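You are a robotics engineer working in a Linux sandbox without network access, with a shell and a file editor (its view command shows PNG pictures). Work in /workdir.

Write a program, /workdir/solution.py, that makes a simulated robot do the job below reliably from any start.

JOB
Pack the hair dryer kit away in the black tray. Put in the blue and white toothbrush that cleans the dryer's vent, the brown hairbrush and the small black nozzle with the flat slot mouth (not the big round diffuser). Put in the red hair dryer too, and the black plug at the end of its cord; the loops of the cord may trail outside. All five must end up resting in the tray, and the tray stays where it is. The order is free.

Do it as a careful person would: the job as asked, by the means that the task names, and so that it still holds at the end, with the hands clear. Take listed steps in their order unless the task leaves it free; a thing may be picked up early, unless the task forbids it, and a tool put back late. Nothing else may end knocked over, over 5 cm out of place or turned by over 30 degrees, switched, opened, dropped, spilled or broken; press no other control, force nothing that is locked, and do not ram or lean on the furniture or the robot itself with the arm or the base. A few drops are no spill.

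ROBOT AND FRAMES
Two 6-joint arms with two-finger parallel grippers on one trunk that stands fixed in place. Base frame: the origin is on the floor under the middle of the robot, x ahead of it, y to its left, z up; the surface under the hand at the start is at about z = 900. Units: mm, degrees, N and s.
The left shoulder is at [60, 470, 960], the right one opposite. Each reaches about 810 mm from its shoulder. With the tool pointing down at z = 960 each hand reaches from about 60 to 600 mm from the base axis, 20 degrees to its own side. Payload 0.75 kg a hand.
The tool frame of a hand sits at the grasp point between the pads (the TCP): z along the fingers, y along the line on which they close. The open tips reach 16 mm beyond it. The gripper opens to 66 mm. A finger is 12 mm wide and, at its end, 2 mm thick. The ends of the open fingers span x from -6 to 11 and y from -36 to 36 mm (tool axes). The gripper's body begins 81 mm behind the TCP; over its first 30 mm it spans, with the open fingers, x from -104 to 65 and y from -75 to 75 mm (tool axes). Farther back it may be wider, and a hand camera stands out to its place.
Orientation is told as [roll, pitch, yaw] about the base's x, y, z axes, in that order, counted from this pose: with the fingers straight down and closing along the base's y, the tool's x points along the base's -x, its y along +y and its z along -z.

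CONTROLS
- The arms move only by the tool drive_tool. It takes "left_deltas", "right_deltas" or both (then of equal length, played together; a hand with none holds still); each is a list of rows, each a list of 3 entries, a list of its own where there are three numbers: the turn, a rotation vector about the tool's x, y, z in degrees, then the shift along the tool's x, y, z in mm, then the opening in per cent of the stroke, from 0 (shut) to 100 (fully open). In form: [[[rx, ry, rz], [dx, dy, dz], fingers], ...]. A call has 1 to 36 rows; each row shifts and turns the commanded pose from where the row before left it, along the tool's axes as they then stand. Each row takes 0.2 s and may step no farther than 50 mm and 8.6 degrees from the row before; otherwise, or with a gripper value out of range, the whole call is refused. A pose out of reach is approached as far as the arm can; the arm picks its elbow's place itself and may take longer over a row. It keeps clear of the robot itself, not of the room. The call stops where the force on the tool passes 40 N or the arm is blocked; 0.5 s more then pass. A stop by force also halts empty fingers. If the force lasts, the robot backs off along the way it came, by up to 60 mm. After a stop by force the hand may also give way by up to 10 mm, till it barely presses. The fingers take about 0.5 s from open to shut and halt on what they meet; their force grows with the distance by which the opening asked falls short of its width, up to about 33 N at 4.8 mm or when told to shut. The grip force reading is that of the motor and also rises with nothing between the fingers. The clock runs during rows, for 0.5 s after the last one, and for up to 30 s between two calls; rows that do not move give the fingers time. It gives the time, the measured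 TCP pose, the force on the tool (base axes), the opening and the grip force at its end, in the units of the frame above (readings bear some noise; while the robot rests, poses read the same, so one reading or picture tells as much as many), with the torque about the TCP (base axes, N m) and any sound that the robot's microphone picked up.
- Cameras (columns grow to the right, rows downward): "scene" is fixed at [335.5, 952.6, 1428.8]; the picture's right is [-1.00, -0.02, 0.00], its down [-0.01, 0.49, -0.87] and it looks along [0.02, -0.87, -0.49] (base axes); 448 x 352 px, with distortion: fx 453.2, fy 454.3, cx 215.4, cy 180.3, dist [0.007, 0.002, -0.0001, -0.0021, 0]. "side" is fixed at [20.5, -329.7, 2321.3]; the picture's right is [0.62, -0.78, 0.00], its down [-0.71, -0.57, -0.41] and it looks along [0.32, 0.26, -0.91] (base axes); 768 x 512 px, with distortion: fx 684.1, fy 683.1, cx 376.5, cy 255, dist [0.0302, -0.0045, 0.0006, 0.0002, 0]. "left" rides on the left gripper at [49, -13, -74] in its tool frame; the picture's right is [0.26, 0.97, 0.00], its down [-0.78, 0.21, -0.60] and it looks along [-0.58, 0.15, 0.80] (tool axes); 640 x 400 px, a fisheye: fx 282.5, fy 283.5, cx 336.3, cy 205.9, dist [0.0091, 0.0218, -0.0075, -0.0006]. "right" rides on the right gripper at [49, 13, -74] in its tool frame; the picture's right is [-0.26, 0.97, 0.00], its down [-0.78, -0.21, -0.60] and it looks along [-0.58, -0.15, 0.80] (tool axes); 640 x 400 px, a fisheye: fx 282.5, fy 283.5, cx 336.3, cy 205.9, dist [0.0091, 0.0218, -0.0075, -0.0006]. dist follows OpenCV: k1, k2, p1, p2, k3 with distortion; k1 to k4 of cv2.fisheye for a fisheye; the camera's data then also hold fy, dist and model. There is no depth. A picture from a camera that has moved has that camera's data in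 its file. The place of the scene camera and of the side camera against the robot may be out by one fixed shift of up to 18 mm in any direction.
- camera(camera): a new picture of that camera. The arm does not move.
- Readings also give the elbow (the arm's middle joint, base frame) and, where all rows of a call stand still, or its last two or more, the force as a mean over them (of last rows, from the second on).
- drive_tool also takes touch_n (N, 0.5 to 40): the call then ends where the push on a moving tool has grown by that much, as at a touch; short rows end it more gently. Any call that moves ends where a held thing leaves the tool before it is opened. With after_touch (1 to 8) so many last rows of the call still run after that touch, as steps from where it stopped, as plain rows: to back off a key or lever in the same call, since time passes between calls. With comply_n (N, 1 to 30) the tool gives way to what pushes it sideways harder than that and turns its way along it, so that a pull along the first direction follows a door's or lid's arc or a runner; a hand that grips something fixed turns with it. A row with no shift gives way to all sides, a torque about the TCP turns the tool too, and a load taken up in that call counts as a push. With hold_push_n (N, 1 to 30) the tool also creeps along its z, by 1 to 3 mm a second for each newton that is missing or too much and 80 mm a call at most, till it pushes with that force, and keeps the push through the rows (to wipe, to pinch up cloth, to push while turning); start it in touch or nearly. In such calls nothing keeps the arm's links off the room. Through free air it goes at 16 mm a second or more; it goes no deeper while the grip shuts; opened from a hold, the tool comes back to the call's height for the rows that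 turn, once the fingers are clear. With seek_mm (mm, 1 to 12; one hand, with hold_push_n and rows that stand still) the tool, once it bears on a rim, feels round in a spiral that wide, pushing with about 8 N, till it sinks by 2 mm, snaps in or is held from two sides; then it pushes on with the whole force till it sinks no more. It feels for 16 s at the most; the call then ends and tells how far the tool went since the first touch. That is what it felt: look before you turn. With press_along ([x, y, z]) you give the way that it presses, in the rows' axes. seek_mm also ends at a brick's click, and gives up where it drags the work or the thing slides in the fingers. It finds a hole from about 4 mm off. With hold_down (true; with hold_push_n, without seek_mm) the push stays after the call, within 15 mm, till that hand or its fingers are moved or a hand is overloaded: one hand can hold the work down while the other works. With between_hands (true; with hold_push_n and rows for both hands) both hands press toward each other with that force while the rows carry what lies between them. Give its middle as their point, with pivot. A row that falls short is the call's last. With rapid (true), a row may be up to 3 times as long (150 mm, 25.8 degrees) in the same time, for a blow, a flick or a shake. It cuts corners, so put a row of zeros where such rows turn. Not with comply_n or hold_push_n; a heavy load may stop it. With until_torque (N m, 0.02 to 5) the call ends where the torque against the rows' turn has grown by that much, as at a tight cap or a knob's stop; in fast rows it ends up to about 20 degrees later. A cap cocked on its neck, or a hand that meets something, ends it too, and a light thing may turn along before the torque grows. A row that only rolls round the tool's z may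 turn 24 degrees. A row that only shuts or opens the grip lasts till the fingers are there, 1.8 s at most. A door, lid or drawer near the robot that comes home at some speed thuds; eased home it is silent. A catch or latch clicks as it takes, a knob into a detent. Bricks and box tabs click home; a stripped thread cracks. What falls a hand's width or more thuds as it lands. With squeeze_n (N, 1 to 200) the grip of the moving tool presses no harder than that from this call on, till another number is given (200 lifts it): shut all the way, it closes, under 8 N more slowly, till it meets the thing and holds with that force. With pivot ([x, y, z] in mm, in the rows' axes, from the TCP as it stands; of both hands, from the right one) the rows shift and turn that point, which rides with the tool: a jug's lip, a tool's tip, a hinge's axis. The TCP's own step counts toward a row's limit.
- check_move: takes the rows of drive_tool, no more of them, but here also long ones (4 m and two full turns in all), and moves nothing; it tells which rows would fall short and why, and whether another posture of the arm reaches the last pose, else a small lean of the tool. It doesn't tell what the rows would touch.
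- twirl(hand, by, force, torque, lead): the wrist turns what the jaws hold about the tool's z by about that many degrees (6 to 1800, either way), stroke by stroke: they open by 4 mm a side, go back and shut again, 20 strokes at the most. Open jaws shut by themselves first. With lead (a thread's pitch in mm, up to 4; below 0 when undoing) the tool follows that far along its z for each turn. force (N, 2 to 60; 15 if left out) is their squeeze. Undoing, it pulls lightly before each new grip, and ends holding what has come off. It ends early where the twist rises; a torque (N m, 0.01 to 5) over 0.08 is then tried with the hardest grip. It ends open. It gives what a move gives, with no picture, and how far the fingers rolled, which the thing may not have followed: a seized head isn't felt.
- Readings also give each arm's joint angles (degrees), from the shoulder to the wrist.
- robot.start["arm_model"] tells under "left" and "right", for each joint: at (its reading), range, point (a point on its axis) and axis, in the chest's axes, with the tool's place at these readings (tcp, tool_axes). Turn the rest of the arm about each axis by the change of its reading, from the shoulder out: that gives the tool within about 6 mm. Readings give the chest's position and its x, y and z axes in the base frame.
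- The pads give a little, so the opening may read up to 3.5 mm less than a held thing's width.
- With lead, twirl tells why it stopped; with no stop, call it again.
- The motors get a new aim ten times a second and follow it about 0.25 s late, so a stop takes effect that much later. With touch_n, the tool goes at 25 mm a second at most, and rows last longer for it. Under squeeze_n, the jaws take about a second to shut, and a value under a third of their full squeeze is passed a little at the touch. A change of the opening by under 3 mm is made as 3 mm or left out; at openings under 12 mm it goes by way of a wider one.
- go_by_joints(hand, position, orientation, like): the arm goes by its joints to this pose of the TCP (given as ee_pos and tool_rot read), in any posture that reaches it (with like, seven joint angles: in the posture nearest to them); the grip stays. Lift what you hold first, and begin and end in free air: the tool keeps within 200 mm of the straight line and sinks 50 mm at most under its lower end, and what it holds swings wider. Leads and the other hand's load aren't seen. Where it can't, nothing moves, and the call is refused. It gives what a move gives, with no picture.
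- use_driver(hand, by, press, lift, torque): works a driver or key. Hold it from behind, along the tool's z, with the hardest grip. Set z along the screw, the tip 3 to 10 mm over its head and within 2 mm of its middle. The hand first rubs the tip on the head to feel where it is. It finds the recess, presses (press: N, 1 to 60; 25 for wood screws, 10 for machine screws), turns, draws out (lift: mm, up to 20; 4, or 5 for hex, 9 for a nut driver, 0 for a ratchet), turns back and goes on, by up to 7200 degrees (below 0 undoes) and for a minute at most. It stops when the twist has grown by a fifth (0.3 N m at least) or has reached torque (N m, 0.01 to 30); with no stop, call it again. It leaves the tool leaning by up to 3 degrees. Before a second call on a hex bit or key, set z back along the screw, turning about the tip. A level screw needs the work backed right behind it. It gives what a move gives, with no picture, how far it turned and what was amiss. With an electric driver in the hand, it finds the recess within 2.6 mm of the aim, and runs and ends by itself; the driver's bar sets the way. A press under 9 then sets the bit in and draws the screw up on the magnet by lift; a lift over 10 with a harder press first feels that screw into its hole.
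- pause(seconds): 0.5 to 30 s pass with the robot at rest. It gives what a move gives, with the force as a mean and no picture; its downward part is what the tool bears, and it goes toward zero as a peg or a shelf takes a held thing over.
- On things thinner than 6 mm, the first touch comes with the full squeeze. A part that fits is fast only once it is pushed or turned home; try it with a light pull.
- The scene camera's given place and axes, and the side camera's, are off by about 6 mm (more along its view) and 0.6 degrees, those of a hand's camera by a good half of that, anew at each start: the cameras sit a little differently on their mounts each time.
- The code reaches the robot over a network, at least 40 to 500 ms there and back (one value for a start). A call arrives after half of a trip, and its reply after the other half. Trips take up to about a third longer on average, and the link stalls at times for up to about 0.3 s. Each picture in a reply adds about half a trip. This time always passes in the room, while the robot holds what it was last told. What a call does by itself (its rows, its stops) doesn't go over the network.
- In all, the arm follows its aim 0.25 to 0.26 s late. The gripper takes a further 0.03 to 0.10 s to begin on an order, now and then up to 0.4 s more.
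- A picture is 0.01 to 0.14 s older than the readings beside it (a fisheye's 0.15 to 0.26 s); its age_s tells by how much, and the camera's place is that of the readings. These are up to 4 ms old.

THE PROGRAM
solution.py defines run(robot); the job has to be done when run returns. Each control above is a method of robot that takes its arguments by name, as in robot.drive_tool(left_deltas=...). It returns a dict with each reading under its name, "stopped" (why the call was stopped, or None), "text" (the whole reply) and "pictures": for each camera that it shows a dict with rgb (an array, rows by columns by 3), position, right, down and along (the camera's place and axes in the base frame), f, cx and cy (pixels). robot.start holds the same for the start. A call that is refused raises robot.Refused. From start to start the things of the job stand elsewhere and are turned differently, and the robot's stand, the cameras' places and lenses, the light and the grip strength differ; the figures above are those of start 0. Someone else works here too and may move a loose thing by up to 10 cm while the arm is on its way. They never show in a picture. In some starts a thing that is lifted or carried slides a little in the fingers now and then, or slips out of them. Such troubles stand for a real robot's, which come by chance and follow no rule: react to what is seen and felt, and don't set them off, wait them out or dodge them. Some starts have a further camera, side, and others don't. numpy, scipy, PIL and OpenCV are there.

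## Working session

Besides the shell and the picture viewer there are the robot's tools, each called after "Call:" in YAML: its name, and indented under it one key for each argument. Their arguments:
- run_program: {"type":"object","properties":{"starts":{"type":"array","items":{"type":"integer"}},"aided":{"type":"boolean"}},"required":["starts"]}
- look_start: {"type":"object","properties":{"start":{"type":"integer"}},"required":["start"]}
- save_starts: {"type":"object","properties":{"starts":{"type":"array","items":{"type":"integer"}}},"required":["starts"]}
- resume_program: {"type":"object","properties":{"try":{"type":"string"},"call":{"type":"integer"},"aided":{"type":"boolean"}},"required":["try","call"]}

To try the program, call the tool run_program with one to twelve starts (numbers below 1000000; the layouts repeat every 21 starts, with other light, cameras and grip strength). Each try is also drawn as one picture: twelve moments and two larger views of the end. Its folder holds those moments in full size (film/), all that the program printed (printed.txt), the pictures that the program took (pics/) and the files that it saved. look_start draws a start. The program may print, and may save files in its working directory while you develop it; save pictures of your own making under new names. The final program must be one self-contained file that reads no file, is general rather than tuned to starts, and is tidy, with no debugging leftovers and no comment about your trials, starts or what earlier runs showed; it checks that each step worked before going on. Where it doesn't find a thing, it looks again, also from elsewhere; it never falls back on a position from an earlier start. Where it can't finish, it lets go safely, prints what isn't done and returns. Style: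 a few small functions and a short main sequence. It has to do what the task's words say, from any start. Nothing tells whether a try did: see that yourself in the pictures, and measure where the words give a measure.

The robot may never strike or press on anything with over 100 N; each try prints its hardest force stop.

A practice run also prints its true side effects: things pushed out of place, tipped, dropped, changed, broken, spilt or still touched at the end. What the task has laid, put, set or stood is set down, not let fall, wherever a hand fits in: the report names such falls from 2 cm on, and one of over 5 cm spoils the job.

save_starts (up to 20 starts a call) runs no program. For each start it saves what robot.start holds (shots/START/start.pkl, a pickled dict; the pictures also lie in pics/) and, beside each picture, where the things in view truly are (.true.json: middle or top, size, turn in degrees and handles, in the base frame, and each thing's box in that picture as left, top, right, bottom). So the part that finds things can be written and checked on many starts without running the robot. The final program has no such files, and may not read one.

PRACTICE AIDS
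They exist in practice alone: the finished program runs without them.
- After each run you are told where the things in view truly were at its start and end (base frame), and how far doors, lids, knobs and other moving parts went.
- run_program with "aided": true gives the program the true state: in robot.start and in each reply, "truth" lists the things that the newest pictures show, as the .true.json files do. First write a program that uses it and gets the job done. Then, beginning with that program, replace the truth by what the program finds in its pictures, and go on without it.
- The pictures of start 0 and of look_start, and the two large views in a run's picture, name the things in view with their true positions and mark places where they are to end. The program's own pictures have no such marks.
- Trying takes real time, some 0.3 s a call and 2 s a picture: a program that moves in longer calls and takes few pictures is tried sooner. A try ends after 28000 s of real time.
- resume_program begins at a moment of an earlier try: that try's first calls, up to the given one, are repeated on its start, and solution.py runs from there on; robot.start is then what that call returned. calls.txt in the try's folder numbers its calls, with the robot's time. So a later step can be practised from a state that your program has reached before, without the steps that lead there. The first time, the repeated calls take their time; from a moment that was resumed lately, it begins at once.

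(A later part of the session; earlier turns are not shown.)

```bash
cd /workdir; sed -n 1,420p solution.py
```

```text
"""Packs the hair dryer kit into the black tray, guided by the two hand cameras.

The hands look over the counter, calibrate themselves on the tray's outline and find the five things by their shapes
and colours. Each thing is then looked at from close by, grasped, carried low and set down, and the tray is inspected.
Whatever has moved, slipped or not come to lie within the rim is found and packed again.

Lengths are in mm and angles in degrees, in the base frame. A thing lies at a place (x, y, yaw). A hand is at a pose
(x, y, z, yaw, lean, roll). A grasp is (slide along the thing, height, turn against the thing, lean, roll).
"""
from collections import Counter, namedtuple
from contextlib import suppress
from dataclasses import dataclass, replace
from functools import cache, partial
from itertools import pairwise, product

import cv2
import numpy as np
from scipy.optimize import least_squares
from scipy.spatial import ConvexHull
from scipy.spatial.transform import Rotation

COUNTER, FLOOR, RIM = 900., 904., 920.   # heights of the counter, the tray's floor and its rim
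TRAY = np.array([185., 135.])            # half sizes of the tray, outside
INSIDE = TRAY - 10
FRONT = 240.                             # what is nearer than this belongs to the robot
SAFE = 1025.                             # the TCP's height on the way from one thing to the next
STROKE = 66.
RANDOM = np.random.default_rng(0)


class Trouble(Exception):
    """A step did not go as planned; it can be tried again."""


# ---------------------------------------------------------------- the things

def part(colour, *ellipsoids):
    """A convex part of one colour, as points on ellipsoids (centre, half sizes) that span it."""
    ball = np.array([[np.cos(a) * np.cos(e), np.sin(a) * np.cos(e), np.sin(e)]
                     for a in np.radians(range(0, 360, 30)) for e in np.radians(range(-90, 91, 45))])
    return colour, np.vstack([e[:3] + ball * e[3:] for e in np.array(ellipsoids, float)])


@dataclass(eq=False)
class Thing:
    """Its frame has the origin under the grasp point; the fingers close across the first axis."""
    name: str
    parts: list
    height: float                    # of the TCP at the grasp, over what the thing lies on
    width: float                     # between the fingers
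    opening: float                   # with which the fingers come down round it
    enough: float                    # the score from which a sighting of it counts
    weights: tuple = (.4, .3, .07)   # how much its edges and each of its colours count toward that
    roll: int = 12                   # how far the hand may be rolled to the side
    slides: tuple = (0,)             # how far along it the grasp may be shifted
    turns: tuple = (0, 180)          # the hand's yaws against it
    yaws: tuple = (0, 360, 10)       # the range of its yaws in the tray
    swings: bool = False             # whether it is long and smooth enough to swing between the pads

    @property
    def colours(self):
        return list({colour: None for colour, _ in self.parts if colour})

    @property
    def black(self):
        return self.colours[0] == 'dark'


DRYER = Thing('hair dryer', [
    part('red', (53, 25, 35, 37, 37, 35), (58, -5, 33, 37, 18, 34), (72, -104, 19, 20, 2, 19)),
    part('dark', (16, 0, 27, 6, 19, 17), (-57, 0, 14, 9, 15, 14)),
    part('dark', (-67, 0, 12, 3, 5, 5), (-78, 0, 9, 3, 4, 4))],
    height=25, width=32, opening=62, enough=.35, roll=28, yaws=(60, 111, 5))
PLUG = Thing('plug', [
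    part('dark', (-10, 0, 8, 2, 9, 6), (14, 0, 9, 1, 14, 8)),
    part('dark', (17, -11, 9, 4, 6, 9), (17, 11, 9, 4, 6, 9)),
    part('dark', (-30, 0, 6, 1, 4.5, 4.5), (-12, 0, 8, 1, 6.5, 6)),
    *(part('brass', (22, y, 9, 1, 1.2, 2), (35, y, 9, 1, 1.2, 2)) for y in (-6.4, 6.4))],
    height=14, width=24, opening=38, enough=.42, weights=(.55, .08, .3), yaws=(130, 191, 10))
HAIRBRUSH = Thing('hairbrush', [
    part('brown', (-74, 0, 9, 13, 13, 9), (10, 0, 9, 5, 11, 9)),
    part('brown', (10, 0, 9, 3, 11, 8), (45, 0, 9, 10, 28, 9), (85, 0, 9, 20, 32, 9), (118, 0, 9, 28, 28, 9)),
    part('dark', (68, 0, 21, 20, 24, 5), (118, 0, 21, 22, 24, 5)),
    part(None, (70, 0, 38, 10, 18, 4), (125, 0, 38, 10, 18, 4))],
    height=18, width=24, opening=48, enough=.38, slides=(0, 8, -15), swings=True)
TOOTHBRUSH = Thing('toothbrush', [
    part('blue', (-44, 0, 5, 1, 7.5, 5), (27, 0, 5, 3, 5.5, 4)),
    part(None, (-65, 0, 5, 7, 7, 5), (-46, 0, 5, 1, 7, 5)),
    part(None, (32, 0, 5, 2, 5, 3), (110, 0, 8, 6, 6, 8)),
    part('pale', (58, 0, 5, 1, 4.5, 3), (86, 0, 5, 1, 5, 3))],
    height=14, width=13, opening=36, enough=.52, weights=(.25, .3, .2), roll=4, slides=(0, 20, 40, -25, -50),
    swings=True)
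NOZZLE = Thing('nozzle', [
    part('dark', (0, 0, 1, 24, 24, 1), (0, 0, 12, 24, 24, 1), (-27, 0, 54, 6, 7, 2), (27, 0, 54, 6, 7, 2)),
    part('hollow', (0, 0, 55, 31, 5.5, 1))],
    height=19, width=48, opening=66, enough=.47, weights=(.5, .17, .2), turns=(0, 180, 25, -25, 155, -155),
    yaws=(0, 360, 30))
BARREL, FUNNEL = (replace(thing, parts=thing.parts[:1]) for thing in (DRYER, NOZZLE))
CORD = replace(PLUG, parts=[part(None, (-30, 0, 6, 4, 4, 4), (-85, 0, 6, 4, 4, 4))])   # its stiff end at the plug

# The plug goes first, since the cord would push it against the rim once the dryer lies in the tray.
KIT = [PLUG, DRYER, HAIRBRUSH, TOOTHBRUSH, NOZZLE]
BY_SIZE = [DRYER, HAIRBRUSH, TOOTHBRUSH, NOZZLE, PLUG]


# ---------------------------------------------------------------- geometry

def wrap(angle):
    return (angle + 180) % 360 - 180


def apart(place, other):
    """How far two places are apart, with a degree counted as a millimetre."""
    return np.linalg.norm([*(place - other)[:2], wrap(place[2] - other[2])])


def from_frame(place, points):
    """Points (x, y, ...) given in the frame of a place, as seen from outside it. Broadcasts."""
    place, points = np.asarray(place, float), np.asarray(points, float)
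    turned = np.exp(1j * np.radians(place[..., 2])) * (points[..., 0] + 1j * points[..., 1])
    xy = place[..., 0] + 1j * place[..., 1] + turned
    rest = np.broadcast_to(points[..., 2:], xy.shape + (points.shape[-1] - 2,))
    return np.concatenate([np.stack([xy.real, xy.imag], -1), rest], -1)


def to_frame(place, points):
    """The inverse of from_frame, for one place."""
    points = np.array(points, float)
    points[..., :2] -= place[:2]
    return from_frame((0, 0, -place[2]), points)


def grid_round(centre, half, cell, height):
    steps = np.arange(-int(half / cell), int(half / cell) + 1) * cell
    return np.stack(np.broadcast_arrays(centre[0] + steps, centre[1] + steps[:, None], height), -1)


@cache
def footprint(thing):
    """Points round the outlines of a thing's parts, seen from above."""
    hulls = [cv2.convexHull(points[:, :2].astype(np.float32)) for _, points in thing.parts]
    corners = [cv2.approxPolyDP(hull, 1.5, True)[:, 0] for hull in hulls]
    return np.vstack([np.linspace(a, b, int(np.linalg.norm(b - a) / 15) + 1, endpoint=False)
                      for c in corners for a, b in zip(c, np.roll(c, 1, 0))])


def rim_gap(tray, points):
    """How far points lie inside the tray's rim; below 0 if they are beyond it."""
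    over = np.abs(to_frame(tray, points)[..., :2]) - (INSIDE - 12)
    return 12 - np.linalg.norm(np.maximum(over, 0), axis=-1) - np.minimum(over.max(-1), 0)


def rest_height(tray, place):
    return FLOOR if rim_gap(tray, place[:2]) > 0 else COUNTER


def tool_axes(pose):
    """The tool's axes (as columns) at poses: leaned forward, rolled to the side, then turned."""
    (cy, cl, cr), (sy, sl, sr) = (f(np.radians(np.moveaxis(pose[..., 3:], -1, 0))) for f in (np.cos, np.sin))
    axes = [(-cl, sl * sr, -sl * cr), (0 * cr, cr, sr), (sl, cl * sr, -cl * cr)]
    return np.stack([np.stack([cy * x - sy * y, sy * x + cy * y, z], -1) for x, y, z in axes], -1)


def backed(pose, distance):
    """Poses drawn back along the fingers."""
    return pose - distance * np.concatenate([tool_axes(pose)[..., 2], 0 * pose[..., 3:]], -1)


def raised(pose, height):
    return pose + np.array([0, 0, height, 0, 0, 0])


def rotation(vector):
    return cv2.Rodrigues(np.radians(vector))[0]


def turn_between(axes, other):
    return Rotation.from_matrix(axes.T @ other).as_rotvec(degrees=True)


# ---------------------------------------------------------------- the arms

class Arm:
    """One arm. Its poses are true ones: the calibrated offsets are added to the joints' readings."""
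    JOINTS = [0, 1, 3, 4, 5, 6]
    WRIST = 200.   # from the wrist to the TCP

    def __init__(self, robot, name):
        self.robot, self.name = robot, name
        model, chest = robot.start['arm_model'][name], np.array(robot.start['chest position'])
        self.zero, self.axes, points = (np.array(model[key])[self.JOINTS] for key in ('at', 'axis', 'point'))
        self.points, self.tcp, self.tool = points + chest, model['tcp'] + chest, np.array(model['tool_axes']).T
        self.shoulder = self.points[1]
        self.side = np.sign(self.shoulder[1])
        self.errors = np.zeros(9)                          # the joints' offsets, and the camera's turn on its mount
        self.eye = np.array([49., -13 * self.side, -74])   # the camera's place in the tool's frame
        self.way = np.zeros(6)                             # the direction in which each joint was last driven
        self.opening = STROKE
        self.read(robot.start)

    def read(self, reply):
        self.joints = np.array(reply[self.name + '_joint angles'])[self.JOINTS]
        self.width = reply[self.name + '_gripper_width']

    def chain(self, joints):
        """The tool's axes and place at these joint angles, and how they change with them."""
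        turn, shift, axes, points = np.eye(3), np.zeros(3), [], []
        for axis, point, angle in zip(self.axes, self.points, joints - self.zero):
            axes.append(turn @ axis)
            points.append(turn @ point + shift)
            turn = turn @ rotation(axis * angle)
            shift = points[-1] - turn @ point
        tcp = turn @ self.tcp + shift
        return turn @ self.tool, tcp, np.hstack([np.radians(np.cross(axes, tcp - points)), axes]).T

    def solve(self, pose, joints):
        """The joint readings, near the given ones, at which the hand is at the pose."""
        wanted = tool_axes(pose)
        for _ in range(6):
            axes, tcp, rates = self.chain(joints + self.errors[:6])
            miss = np.r_[pose[:3] - tcp, axes @ turn_between(axes, wanted)]
            joints = joints + np.clip(np.linalg.lstsq(rates, miss, rcond=None)[0], -10, 10)
        return joints

    @property
    def pose(self):
        axes, tcp, _ = self.chain(self.joints + self.errors[:6])
        lean, roll, yaw = Rotation.from_matrix(axes * [-1, 1, -1]).as_euler('yxz', degrees=True)
        return np.r_[tcp, yaw, -lean, roll]

    def wrist(self, pose):
        """The wrist's place, from the shoulder."""
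        return pose[..., :3] - self.WRIST * tool_axes(pose)[..., 2] - self.shoulder

    def twist(self, pose):
        """The hand's yaw against the arm's own bearing."""
        wrist = self.wrist(pose)
        return wrap(pose[..., 3] - np.degrees(np.arctan2(wrist[..., 1], wrist[..., 0])))

    def within_reach(self, pose, reach=598):
        """The pose, drawn in toward the shoulder till the wrist is within that reach."""
        wrist = self.wrist(pose)
        scale = np.sqrt(reach ** 2 - wrist[2] ** 2) / np.linalg.norm(wrist[:2])
        return pose + np.r_[min(scale - 1, 0) * wrist[:2], 0, 0, 0, 0]

    def path(self, start, goal, step):
        """Poses up to the goal: the wrist goes straight and its last joint stays within its range."""
        change = goal - start
        change[3] = wrap(change[3])
        change[3] += 360 * np.round((self.twist(goal) - self.twist(start) - change[3]) / 360)
        count = int(np.ceil((np.linalg.norm(change[:3]) + 5 * np.linalg.norm(change[3:]) + 1e-6) / step))
        shares = np.linspace(0, 1, count + 1)[1:, None]
        poses = start + shares * change
        poses[:, :2] += (self.wrist(start) * (1 - shares) + self.wrist(goal) * shares - self.wrist(poses))[:, :2]
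        return poses

    def drive(self, steps):
        """Plays steps (turn, shift) with the present opening."""
        rows = [[turn.tolist(), shift.tolist(), float(100 * self.opening / STROKE)] for turn, shift in steps]
        for start in range(0, len(rows), 36):
            reply = self.robot.drive_tool(**{self.name + '_deltas': rows[start:start + 36]})
            self.read(reply)
            if reply['stopped']:
                self.way = np.zeros(6)
                raise Trouble(f'the {self.name} arm was {reply["stopped"]}')

    def move(self, goal, step=35):
        """Goes to the pose and tells by how much it is missed.

        Where a joint turns round, the lag that friction gives it is taken up first."""
        start = self.pose
        play = np.array([.12, .3 + .0012 * np.linalg.norm(start[:2] - self.shoulder[:2]), .48, .1, .25, .2])
        joints, aims = self.joints, [self.joints + self.way * play]
        for pose in self.path(start, goal, step):
            ahead = self.solve(pose, joints)
            way = np.where(np.abs(ahead - joints) > .04, np.sign(ahead - joints), self.way)
            if (way != self.way).any():
                aims.append(joints + way * play)
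            joints, self.way = ahead, way
            aims.append(joints + way * play)
        self.drive([(turn_between(axes, next_axes), axes.T @ (next_tcp - tcp))
                    for (axes, tcp, _), (next_axes, next_tcp, _) in pairwise(map(self.chain, aims))])
        return np.linalg.norm(self.pose[:3] - goal[:3])

    def set_fingers(self, opening):
        self.opening = opening
        self.drive([(np.zeros(3), np.zeros(3))] * 2)


# ---------------------------------------------------------------- pictures

# Where the open fingers show in the left hand's picture; in the right hand's they are mirrored.
FINGERS = [[(-40, 150), (30, 128), (110, 133), (264, 108), (268, 165), (215, 260), (170, 370), (140, 400), (-40, 400)],
           [(400, 185), (420, 148), (545, 226), (600, 236), (630, 270), (680, 400), (423, 400), (416, 280)]]
# The corner of each fingertip, counted from the picture's middle column, and the two edges that meet there.
TIPS = [[(-90, 127), (-40, 5), (-2, 40)], [(90, 171), (34, 22), (-18, 36)]]


def soft(value):
    return np.clip(value, -1, 1)


def morph(operation, picture, size):
    return cv2.morphologyEx(picture, operation, np.ones((size, size)))


grown, shrunk = partial(morph, cv2.MORPH_DILATE), partial(morph, cv2.MORPH_ERODE)


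def fill(picture, points, value):
    cv2.fillConvexPoly(picture, cv2.convexHull(np.int32(np.round(points * 16))), value, shift=4)


def slopes(picture, blur):
    """The gradient as complex numbers."""
    along_rows, along_columns = np.gradient(cv2.GaussianBlur(np.float32(picture), (0, 0), blur))
    return along_columns + 1j * along_rows


def colours_of(rgb):
    """How much each pixel of a picture, in which the counter is white, looks like each colour (-1 to 1)."""
    light, (red, green, blue) = rgb.mean(2), np.moveaxis(np.log(rgb + .06), 2, 0)
    warm, yellow = red - green, green - blue
    gilt = morph(cv2.MORPH_TOPHAT, rgb[..., 1] - rgb[..., 2], 9) * (grown(cv2.blur(warm, (5, 5)), 7) < .25)
    depth = morph(cv2.MORPH_BLACKHAT, np.log(np.minimum(light, .25) + .03), 35)
    return {
        'red': morph(cv2.MORPH_CLOSE, soft(np.minimum(warm - .4, .3 * warm + .05 - yellow) / .1), 11),
        'brown': soft(np.minimum(np.minimum(warm - .2, yellow - .1), yellow - .3 * warm) / .07),
        'blue': soft((blue - red - .4) / .15),
        'tinted': soft((np.abs(red - blue) - .18) / .1),
        'brass': grown(soft((gilt - .032) / .014), 2),
        'pale': soft((morph(cv2.MORPH_TOPHAT, light, 19) - .07) / .04),
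        'dark': soft(np.minimum(.45 - light, .25 - np.abs(red - blue)) / .08),
        'hollow': soft((depth - .5) / .2)}


class View:
    """A picture of a hand camera: its brightness and colours, and the ways between its pixels and the room."""

    def __init__(self, arm, picture):
        self.arm, self.joints = arm, arm.joints
        self.mount = arm.chain(arm.joints)[0].T @ np.array([picture[key] for key in ('right', 'down', 'along')]).T
        self.centre, self.focal = np.array([picture['cx'], picture['cy']]), np.array([picture['f'], picture['fy']])
        self.lens = np.r_[picture['dist'][::-1], 1]
        clear = cv2.circle(np.zeros(picture['rgb'].shape[:2], np.uint8), tuple(map(int, self.centre)), 316, 1, -1)
        for finger in map(np.array, FINGERS):
            cv2.fillPoly(clear, [finger if arm.side > 0 else finger * [-1, 1] + [674, 0]], 0)
        self.clear = cv2.erode(clear, np.ones((3, 3)), borderValue=0) > 0
        rgb = cv2.GaussianBlur(picture['rgb'].astype(np.float32), (0, 0), .8)
        seen = rgb[self.clear]
        rgb /= np.median(seen[seen.sum(1) > .7 * np.percentile(seen.sum(1), 97)], 0)
        self.light, self.colours = rgb.mean(2), colours_of(rgb)

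    def camera(self, errors=None):
        """The camera's true axes and place."""
        errors = self.arm.errors if errors is None else errors
        axes, tcp, _ = self.arm.chain(self.joints + errors[:6])
        return axes @ rotation(errors[6:]) @ self.mount, tcp + axes @ self.arm.eye

    def pixels(self, points):
        axes, eye = self.camera()
        rays = (points - eye) @ axes
        across = np.linalg.norm(rays[..., :2], axis=-1, keepdims=True) + 1e-9
        angle = np.arctan2(across, rays[..., 2:])
        return self.centre + self.focal * rays[..., :2] / across * angle * np.polyval(self.lens, angle ** 2)

    def rays(self, pixels):
        flat = (pixels - self.centre) / self.focal
        angle = bent = np.linalg.norm(flat, axis=-1, keepdims=True) + 1e-9
        for _ in range(5):
            angle = bent / np.polyval(self.lens, angle ** 2)
        return np.concatenate([flat / bent * np.sin(angle), np.cos(angle)], -1)

    def on_grid(self, layers, grid):
        """Layers of the picture as they fall on a grid of points; zero where nothing is seen."""
        pixels = self.pixels(grid).astype(np.float32)
        return [cv2.remap(np.float32(layer * self.clear), pixels, None, cv2.INTER_LINEAR) for layer in layers]


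def on_plane(eye, rays, height):
    return eye + rays * (height - eye[2]) / np.minimum(rays[..., 2:], -.05)


# ---------------------------------------------------------------- the tray, and calibrating on it

ERRORS = np.array([1, .6, .6, 3, 3, 3, .35, .35, .35])   # how far an arm's errors may be from zero
GATES = 100, 40, 15, 6, 3   # how many pixels a point may lie off the tray's outline, round by round
AGREEING = 500              # how many points of the outline have to agree with a fit


def place_camera(views):
    """Finds where an arm's camera sits on its hand, if the corners of both fingertips show clearly in its pictures."""
    arm, dark = views[0].arm, soft((.45 - np.max([view.light for view in views], 0)) / .1)
    across, offsets = [], []
    for (corner, *edges), y in zip(np.array(TIPS) * [int(arm.side), 1], (-33.8, 33.8)):
        wedge = -np.ones((33, 33), np.float32)
        fill(wedge, 16 + np.array([(0, 0), *edges, sum(edges)]), 1)
        left, top = corner + (307, -30)
        score = cv2.filter2D(dark, -1, wedge / wedge.size)[top:top + 61, left:left + 61]
        if score.max() < .9:
            return
        ray = views[0].mount @ views[0].rays(np.add((left, top), cv2.minMaxLoc(score)[3]))
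        across.append(np.eye(3) - np.outer(ray, ray))
        offsets.append(across[-1] @ (8.6, y * arm.side, 16))
    arm.eye = np.linalg.solve(sum(across), sum(offsets))


def spot_tray(views):
    """The rough place of the tray: a dark oblong of its size with the light counter round it."""
    grid, best = grid_round((480, 0), 700, 8, RIM), (-np.inf, None)
    dark = soft(sum(view.on_grid([soft((.45 - view.light) / .1)], grid)[0] for view in views) / 2)
    for yaw in range(-90, 90, 5):
        gap = rim_gap((0, 0, yaw), grid_round((0, 0), 280, 8, 0))
        weights = np.select([gap > 50, gap > 0, gap > -20, gap > -50], [.3, 1, 0, -1])
        score = cv2.filter2D(dark, -1, weights, borderType=cv2.BORDER_CONSTANT)
        best = max(best, (score.max(), (*grid.reshape(-1, 3)[score.argmax(), :2], yaw)))
    return np.array(best[1])


def outline_miss(view, rays, tray, errors=None):
```

```bash
cd /workdir; sed -n 420,780p solution.py
```

```text
def outline_miss(view, rays, tray, errors=None):
    """By how many pixels rays pass inside the tray's outline."""
    axes, eye = view.camera(errors)
    gap = np.maximum(*(rim_gap(tray, on_plane(eye, rays @ axes.T, height)) for height in (COUNTER, RIM - 3)))
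    distance = np.linalg.norm(on_plane(eye, rays @ axes.T, RIM) - eye, axis=-1)
    return (gap + 10) * 280 * (eye[2] - RIM) ** .5 / distance ** 1.5


def tray_border(view, tray):
    """Rays to the border of the dark areas that lie mostly on the tray, and to points just beyond it."""
    dark = morph(cv2.MORPH_OPEN, np.uint8((view.light < .45) & view.clear), 13)
    count, areas = cv2.connectedComponents(dark)
    rows, columns = (index[::7] for index in np.nonzero(dark))
    inside = outline_miss(view, view.rays(np.c_[columns, rows]), tray) > 0
    dark = np.uint8(np.bincount(areas[rows, columns], inside - .4, count) > 10)[areas]
    border = (grown(dark, 3) > dark) & (view.light > .45) & (shrunk(np.uint8(view.clear), 7) > 0)
    rows, columns = (index[::3] for index in np.nonzero(border))
    slope = slopes(view.light, 2)[rows, columns]
    outward = np.c_[slope.real, slope.imag] / (np.abs(slope)[:, None] + 1e-9)
    pixels = np.c_[columns, rows] - outward / 2
    return view.rays(np.stack([pixels, pixels + 2 * outward]))


def fit_tray(views, tray, spread, gates=GATES):
    """Fits the tray's place and the errors of the views' arms, known so far to that spread, to the tray's outline.

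    Sets the arms' errors; gives how many points of the outline agree with the place, and the place."""
    arms = list({view.arm: None for view in views})
    prior = np.concatenate([tray] + [arm.errors for arm in arms])
    spread = np.concatenate([[30, 30, 5]] + [spread] * len(arms))

    def misses(shift, borders):
        values = prior + shift * spread
        errors = dict(zip(arms, values[3:].reshape(-1, 9)))
        return [outline_miss(view, rays, values[:3], errors[view.arm]) for view, rays in zip(views, borders)]

    def residuals(shift, borders, gate):
        return np.r_[np.arctan(np.concatenate(misses(shift, borders)) * 3 / gate), shift * 2]

    borders, shift = [tray_border(view, tray) for view in views], np.zeros(len(prior))
    for gate in gates:
        near = [rays[0][(np.abs(at) < gate) & (at - beyond > .8)]
                for rays, (at, beyond) in zip(borders, misses(shift, borders))]
        shift = least_squares(residuals, shift, args=(near, gate), max_nfev=8).x
    values = prior + shift * spread
    for arm, errors in zip(arms, values[3:].reshape(-1, 9)):
        arm.errors = errors
    return np.sum(np.abs(np.concatenate(misses(shift, near))) < 1.5), values[:3]


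# ---------------------------------------------------------------- finding the things

Sighting = namedtuple('Sighting', 'score place')


def first(entries):
    return entries[0]


def ranked(sightings):
    return sorted(sightings, key=first, reverse=True)


def evidence(view, thing, tray, surface, grid, cell):
    """What a view shows on a grid: whether it is seen, its edges' doubled direction, and the thing's colours."""
    seen, light, *colours = view.on_grid([1, view.light] + [view.colours[name] for name in thing.colours], grid)
    sure = shrunk(seen, 7) > .99
    if thing.black:   # the tray's black rim is left out, but the plug's pins may lie against it
        gap = rim_gap(tray, grid)
        own = gap > (-7 if thing is PLUG else 4) if surface == FLOOR else gap < -11
        sure, colours = sure & own, [colour * own for colour in colours]
    slope = slopes(np.log(light + .03), 1) / cell
    edges = slope ** 2 / (np.abs(slope) ** 2 + .001) * sure
    return np.float32([seen, edges.real, edges.imag] + colours)


def pattern(thing, place, surface, eye, cell, reach):
    """The weights for the layers of evidence, for a thing as it is seen from the eye."""
    labels = np.zeros((2 * reach + 1,) * 2, np.uint8)
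    for colour, points in thing.parts:
        shadow = on_plane(eye, from_frame(place, points) + [0, 0, surface] - eye, surface + 10)
        fill(labels, (shadow[:, :2] - place[:2]) / cell + reach, 1 + thing.colours.index(colour) if colour else 255)
    areas = [np.uint8(labels == 1 + k) for k in range(len(thing.colours))]
    rings = [grown(area, 2 * int(7 / cell) + 1) * (labels <= k) for k, area in enumerate(areas)]
    edges = sum(slope ** 2 / (np.abs(slope) + 1e-6) for slope in (slopes(area, .7) for area in areas))
    edges *= grown(np.uint8(labels == 255), 3) == 0
    edges *= thing.weights[0] / np.abs(edges).sum()
    return np.float32([edges.real, edges.imag] + [weight * (area / (area.sum() + 1) - ring / (ring.sum() + 1))
                                                  for weight, area, ring in zip(thing.weights[1:], areas, rings)])


def visible(view, centre):
    return view.on_grid([1], grid_round(centre, 40, 5, FLOOR))[0].mean()


def best_views(views, centre):
    """The few views that show the surroundings of a point best."""
    worth = [visible(view, centre) / np.sum((view.camera()[1] - np.r_[centre[:2], FLOOR]) ** 2) for view in views]
    return [views[k] for k in np.argsort(worth)[::-1][:3] if worth[k] >= .4 * max(worth)]


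def match(thing, views, tray, surface, centre, half, cell, yaws):
    """Sightings of a thing on a surface within half of the centre, the best first.

    Over a wide area the views are merged into one from far above."""
    reach = int((np.linalg.norm(footprint(thing), axis=1).max() + 60) / cell)
    grid = grid_round(centre, half + reach * cell, cell, surface + 10)
    shown = [(view.camera()[1], evidence(view, thing, tray, surface, grid, cell)) for view in views]
    if half > 300:
        total = sum(layers / np.sum((grid - eye) ** 2 / 400 ** 2, -1) ** 3 for eye, layers in shown)
        shown = [(np.r_[centre[:2], 1e5], np.float32(total / (total[0] + .02)))]
    scores = [sum(cv2.matchTemplate(layer, weights, cv2.TM_CCORR) for eye, layers in shown for layer, weights in zip(
        layers[1:], pattern(thing, np.r_[centre[:2], yaw], surface, eye, cell, reach))) for yaw in yaws]
    grid, turn = grid[reach:-reach, reach:-reach], np.argmax(scores, 0)
    off_surface = ((rim_gap(tray, grid) > 0) != (surface == FLOOR)) | (grid[..., 0] < FRONT)
    best = np.max(scores, 0) / sum(max(visible(view, centre), .7) for view in views) - 2 * off_surface
    peaks = zip(*np.nonzero(best == grown(best, int(80 / cell))))
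    return ranked(Sighting(best[at], np.r_[grid[at][:2], wrap(yaws[turn[at]])]) for at in peaks)


def locate(thing, views, tray, expected, half):
    """Sightings of a thing where it is expected and within half of there: in and out of the tray, either way round."""
    views, gap = best_views(views, expected), rim_gap(tray, expected[:2])
    for surface in [surface for surface, near in ((FLOOR, gap > -half), (COUNTER, gap < half)) if near]:
        best = partial(match, thing, views, tray, surface)
        found = [sighting.place for sighting in best(expected, half, 3, range(0, 360, 10))[:3]]
        for place in expected, *found, best(found[0], 60, 3, found[0][2] + np.arange(170, 191, 10))[0].place:
            place = best(place, 6, 1.5, place[2] + np.arange(-8, 9, 4))[0].place
            yield best(place, 2, 1, place[2] + np.arange(-2, 3, 2))[0]


def search(thing, views, tray, others):
    """Sightings of a thing in the tray, and at the likeliest places on the counter."""
    yield from locate(thing, views, tray, tray, 170)
    seeds = match(FUNNEL if thing is NOZZLE else thing, views, tray, COUNTER, (480, 0), 700, 4, range(0, 360, 10))
    for seed in [seed for seed in seeds[:8] if not mistaken(thing, seed.place, others)][:3]:
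        yield from locate(thing, views, tray, seed.place, 30)


def mistaken(thing, place, others):
    """Whether a black thing would lie where another thing is known to be."""
    return thing.black and any(
        cv2.pointPolygonTest(cv2.convexHull(np.float32(points[:, :2])), to_frame(lying, place[:2]), True) > -6
        for other, lying in others for _, points in other.parts)


def swing(thing, lean, before, now):
    """By how much a held thing has swung about the pads between two views: the angle at which its outline fits."""
    def shown(view, colour, angle):
        axes, tcp, _ = view.arm.chain(view.joints + view.arm.errors[:6])
        plane = grid_round((0, 0), 100, 1, 0)[60:-60] @ rotation((0, -lean - angle, 0)) + (0, 0, 3)
        return view.on_grid([view.colours[colour] + 1], tcp + plane @ axes.T)[0]

    def outline(view, angle):
        slope = slopes(shown(view, 'tinted', angle), 1.5)[near]
        return slope / (np.linalg.norm(slope) + 1e-6)

    near = grown(np.uint8(cv2.blur(shown(before, thing.colours[0], 0), (3, 3)) > 1.1), 15) > 0
    taken = outline(before, 0)
    return max(sorted(range(-24, 25, 2), key=abs), key=lambda angle: np.vdot(taken, outline(now, angle)).real)


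# ---------------------------------------------------------------- what is in the way

BLOCKED, UNREACHABLE = 100, 1000   # the costs of a pose at which the hand would hit something, or which it can't take


@cache
def profile(thing):
    """A map of how high a thing stands, round its origin."""
    grid, heights = grid_round((0, 0), 160, 2, 1), 0
    for _, points in thing.parts:
        faces = ConvexHull(points).equations
        levels = -grid @ faces[:, [0, 1, 3]].T / np.where(np.abs(faces[:, 2]) > 1e-6, faces[:, 2], 1e-6)
        top, bottom = levels[..., faces[:, 2] >= -1e-6].min(-1), levels[..., faces[:, 2] < -1e-6].max(-1)
        heights = np.maximum(heights, top * (top >= bottom))
    return np.float32(heights)


class Relief:
    """A map of how high the counter, the tray and the things on them stand."""
    CORNER, CELL, CELLS = np.array([100., -800.]), 2., np.array([400, 850])

    def __init__(self, tray, lying):
        grid = np.stack(np.meshgrid(*map(np.arange, self.CELLS)), -1) * self.CELL + self.CORNER
        gap, self.widened = rim_gap(tray, grid), {}
        self.heights = np.select([gap > 0, gap > -11], [FLOOR, RIM], COUNTER).astype(np.float32)
        for thing, place in lying:
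            layer = cv2.remap(profile(thing), np.float32(to_frame(place, grid) / 2 + 80), None, cv2.INTER_NEAREST)
            self.heights = np.maximum(self.heights, (layer + rest_height(tray, place)) * (layer > 0), dtype=np.float32)

    def sample(self, layer, points):
        cells = np.clip(np.round((points[..., :2] - self.CORNER) / self.CELL), 0, self.CELLS - 1).astype(int)
        return layer[cells[..., 1], cells[..., 0]]

    def height(self, points, margin):
        """The greatest height within the margin round each point."""
        if margin not in self.widened:
            disc = cv2.getStructuringElement(cv2.MORPH_ELLIPSE, (margin + 1, margin + 1))
            self.widened[margin] = cv2.dilate(self.heights, disc)
        return self.sample(self.widened[margin], points)

    def room(self, points, surface=FLOOR):
        """How far a surface is free round each point."""
        return self.sample(self.CELL * cv2.distanceTransform(np.uint8(self.heights == surface), cv2.DIST_L2, 5), points)


def hand_points(poses, opening):
    """The corners of the fingers, the gripper's body and its camera, and the way of the fingertips as they shut."""
    finger = ((-6, 11), 3, 16), ((-9, 12), 9, 2), ((-12, 14), 16, -15), ((-16, 16), 26, -40)
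    body = [(-25, 75, -81), (25, 75, -81), (65, 25, -72), (-60, 30, -81), (-104, 30, -81)]
    half = [(x, opening / 2 + y, z) for xs, y, z in finger for x in xs] + body
    half += [(0, opening * share, 16) for share in (.2, .3, .4)]
    corners = np.array(half + [(x, -y, z) for x, y, z in half])
    return poses[..., None, :3] + corners @ np.swapaxes(tool_axes(poses), -1, -2)


def reach_cost(arm, poses):
    """What speaks against poses for which the arm has to stretch, with the room to lift from them."""
    stretch = np.linalg.norm(arm.wrist(raised(poses, 35)), axis=-1)
    return (np.maximum(stretch - 562, 0) / 7) ** 2 + UNREACHABLE * (stretch > 595)


def hand_cost(arm, poses, opening, relief, surface):
    """What speaks against having the hand at these poses: the arm's limits, or things in its way."""
    cost, points = reach_cost(arm, poses) + UNREACHABLE * (np.abs(arm.twist(poses)) > 160), hand_points(poses, opening)
    for margin, weight in (0, BLOCKED), (4, 8), (8, 3), (14, 1):
        height = relief.height(points, margin)
        cost = cost + weight * ((height > surface) & (height + margin > points[..., 2])).any(-1)
    return cost


# ---------------------------------------------------------------- planning

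Plan = namedtuple('Plan', 'cost thing arm grasp goal carrying')
Push = namedtuple('Push', 'cost thing arm grasp aside')


def hand_at(place, grasps, surface):
    """The hand's poses for grasps of a thing at a place. Broadcasts."""
    slide, height, turn, lean, roll = np.moveaxis(grasps, -1, 0)
    x, y = np.moveaxis(from_frame(place, np.stack([slide, 0 * slide], -1)), -1, 0)
    return np.stack(np.broadcast_arrays(x, y, surface + height, place[..., 2] + turn, lean, roll), -1)


def held_at(poses, grasp):
    """The places of a thing that is held with the grasp by a hand at the poses."""
    places = poses[..., [0, 1, 3]] - [0, 0, grasp[2]]
    return from_frame(places, (-grasp[0], 0, 0)) + places * [0, 0, 1]


def grasps_of(thing):
    """The ways to hold a thing with the fingertips above what it lies on, and a cost for each."""
    leans, rolls = range(-25, 41, 5), range(-thing.roll, thing.roll + 1, 4)
    grasps = np.array(list(product(thing.slides, [0], thing.turns, leans, rolls)), float)
    slide, _, turn, lean, roll = grasps.T
    lowest = hand_points(hand_at(np.zeros(3), grasps, 0), thing.opening)[..., 2].min(-1)
    grasps[:, 1] = np.maximum(thing.height - 16 * (1 - np.cos(np.radians(lean))), min(thing.height - 16, 2) - lowest)
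    tilted = (lean / np.where(lean > 0, 14, 10)) ** 2 + 8 * (roll / thing.roll) ** 2
    return grasps, np.abs(slide) / 12 + np.abs(wrap(2 * turn)) / 25 + tilted


def free_grasps(scene, thing):
    """For each arm that has any: the best grasps that it reaches with nothing in the hand's way, and their costs.

    After two failed tries the costs are shaken, so that other grasps get their turn."""
    place, (grasps, cost), ways = scene.where[thing], grasps_of(thing), {}
    relief = Relief(scene.tray, scene.others(thing) + [(BARREL, place)] * (thing is DRYER))
    noise = RANDOM.uniform(0, 8 * max(scene.tries[thing] - 1, 0), len(cost))
    surface = rest_height(scene.tray, place)
    for arm in scene.arms:
        total = cost + hand_cost(arm, hand_at(place, grasps, surface), thing.opening, relief, surface)
        if good := [i for i in np.argsort(total + noise) if total[i] < BLOCKED][:200]:
            ways[arm] = grasps[good], (total + noise)[good]
    return ways


def crowding(room):
    return (np.maximum(24 - room, 0) / 5) ** 2


def wish(scene, thing, slots):
    """What speaks against places in the tray's frame: the cord is to lead out over the right rim, uncrossed."""
    x, y, yaw = slots.T
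    if thing is DRYER:
        plug = to_frame(scene.tray, scene.where[PLUG])[0] if PLUG in scene.where else -TRAY[0]
        return ((yaw - 85) / 12) ** 2 + np.abs(y + 30) / 20 + (np.maximum(min(plug, -90) + 100 - x, 0) / 10) ** 2
    if thing is PLUG:
        return ((yaw - 165) / 20) ** 2 + ((y + 70) / 10) ** 2 + ((x + 115) / 10) ** 2
    return 20 * ((x > -30) & (y < 0))   # behind the dryer, where only a high lift would bring it


class Choices:
    """The grasps with which a thing can be taken from where it lies, and the places in the tray for it."""

    def __init__(self, scene, thing, overhang=False):
        self.thing, self.relief, self.grasps = thing, Relief(scene.tray, scene.others(thing)), free_grasps(scene, thing)
        slots = np.array(list(product(range(-150, 151, 10), range(-100, 101, 10), range(*thing.yaws))), float)
        places, outline = from_frame(scene.tray, slots) + [0, 0, scene.tray[2]], footprint(thing)
        outline = outline[outline[:, 0] > -12] if overhang else outline
        room = self.relief.room(from_frame(places[:, None], outline)).min(-1)
        fingers = np.array([[0, 1], [0, -1]]) * (thing.width / 2 + 12)
        self.places = places[room > 3]
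        self.outlines = from_frame(self.places[:, None], np.r_[outline, fingers])
        if not self.grasps or not len(self.places):
            raise Trouble(f'there is no way to bring the {thing.name} into the tray')
        self.place_cost = (crowding(room) + wish(scene, thing, slots))[room > 3]
        self.cost = self.place_cost + np.min([cost + reach_cost(arm, hand_at(self.places, grasp, FLOOR))
                                              for arm, ways in self.grasps.items() for grasp, cost in zip(*ways)], 0)


def arrange(choices, tray):
    """Books a place for each thing by moving them in turn; gives the first thing's cost for crowding the rest."""
    corner = tray[:2] - 220
    cells = [np.int32((choice.outlines - corner) / 2) for choice in choices]

    def crowded(k, booked):
        empty = np.ones((220, 220), np.uint8)
        for other in booked.keys() - {k}:
            for _, points in choices[other].thing.parts:
                fill(empty, (from_frame(choices[other].places[booked[other]], points[:, :2]) - corner) / 2, 0)
        room = cv2.distanceTransform(empty, cv2.DIST_L2, 3) - cv2.distanceTransform(1 - empty, cv2.DIST_L2, 3)
        return crowding(2 * np.minimum(room, 99)[cells[k][..., 1], cells[k][..., 0]].min(-1))

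    def attempt():
        booked = {}
        for noise in 8, 2, 0, 0:
            for k in RANDOM.permutation(len(choices)):
                booked[k] = np.argmin(choices[k].cost + crowded(k, booked) + noise * RANDOM.gumbel(size=len(cells[k])))
        return sum(choices[k].cost[i] + crowded(k, booked)[i] / 2 for k, i in booked.items()), booked

    return crowded(0, min((attempt() for _ in range(15 * len(choices) - 14)), key=first)[1])


def route(plan, start, relief):
    """A low way to carry a thing, straight or by a point to the side: its cost, and its corners."""
    def way(*corners):
        poses = np.vstack([arm.path(a, b, 15) for a, b in pairwise(corners)])
        under = relief.height(from_frame(held_at(poses, grasp)[:, None], footprint(plan.thing)), 6).max()
        points = hand_points(poses, plan.thing.width)
        height = max(under + grasp[1], (relief.height(points, 6) - points[..., 2] + poses[:, 2:3]).max()) + 16
        cost = np.clip(height - COUNTER - grasp[1] - 40, 0, 25) + 3 * (len(poses) / len(straight) - 1)
        return cost, [raised(corner, height - corner[2]) for corner in corners]

    arm, grasp, goal = plan.arm, plan.grasp, hand_at(plan.goal, plan.grasp, FLOOR)
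    straight = arm.path(start, goal, 15)
    ways, marks = [way(start, goal)], straight[np.linspace(0, len(straight) - 1, 5).astype(int)]
    for spot, turn, aside in product(marks[1:4], marks[::2], range(-120, 121, 40)) if ways[0][0] > 2 else ():
        via = np.r_[spot[0] + aside, spot[1:3], turn[3:]]
        if via[0] > FRONT + 60 and reach_cost(arm, via) < 6 and abs(arm.twist(via)) < 160:
            ways.append(way(start, via, goal))
    return min(ways, key=first)


def plan_move(scene, thing, later, overhang=False):
    """The best arm, grasp and place in the tray for a thing, carried low and leaving room for the later ones.

    If no arm can take the dryer all the way, it is first laid over the rim, where the other arm reaches it."""
    own, rest, plans = Choices(scene, thing, overhang), [], []
    for other in later:
        with suppress(Trouble):
```

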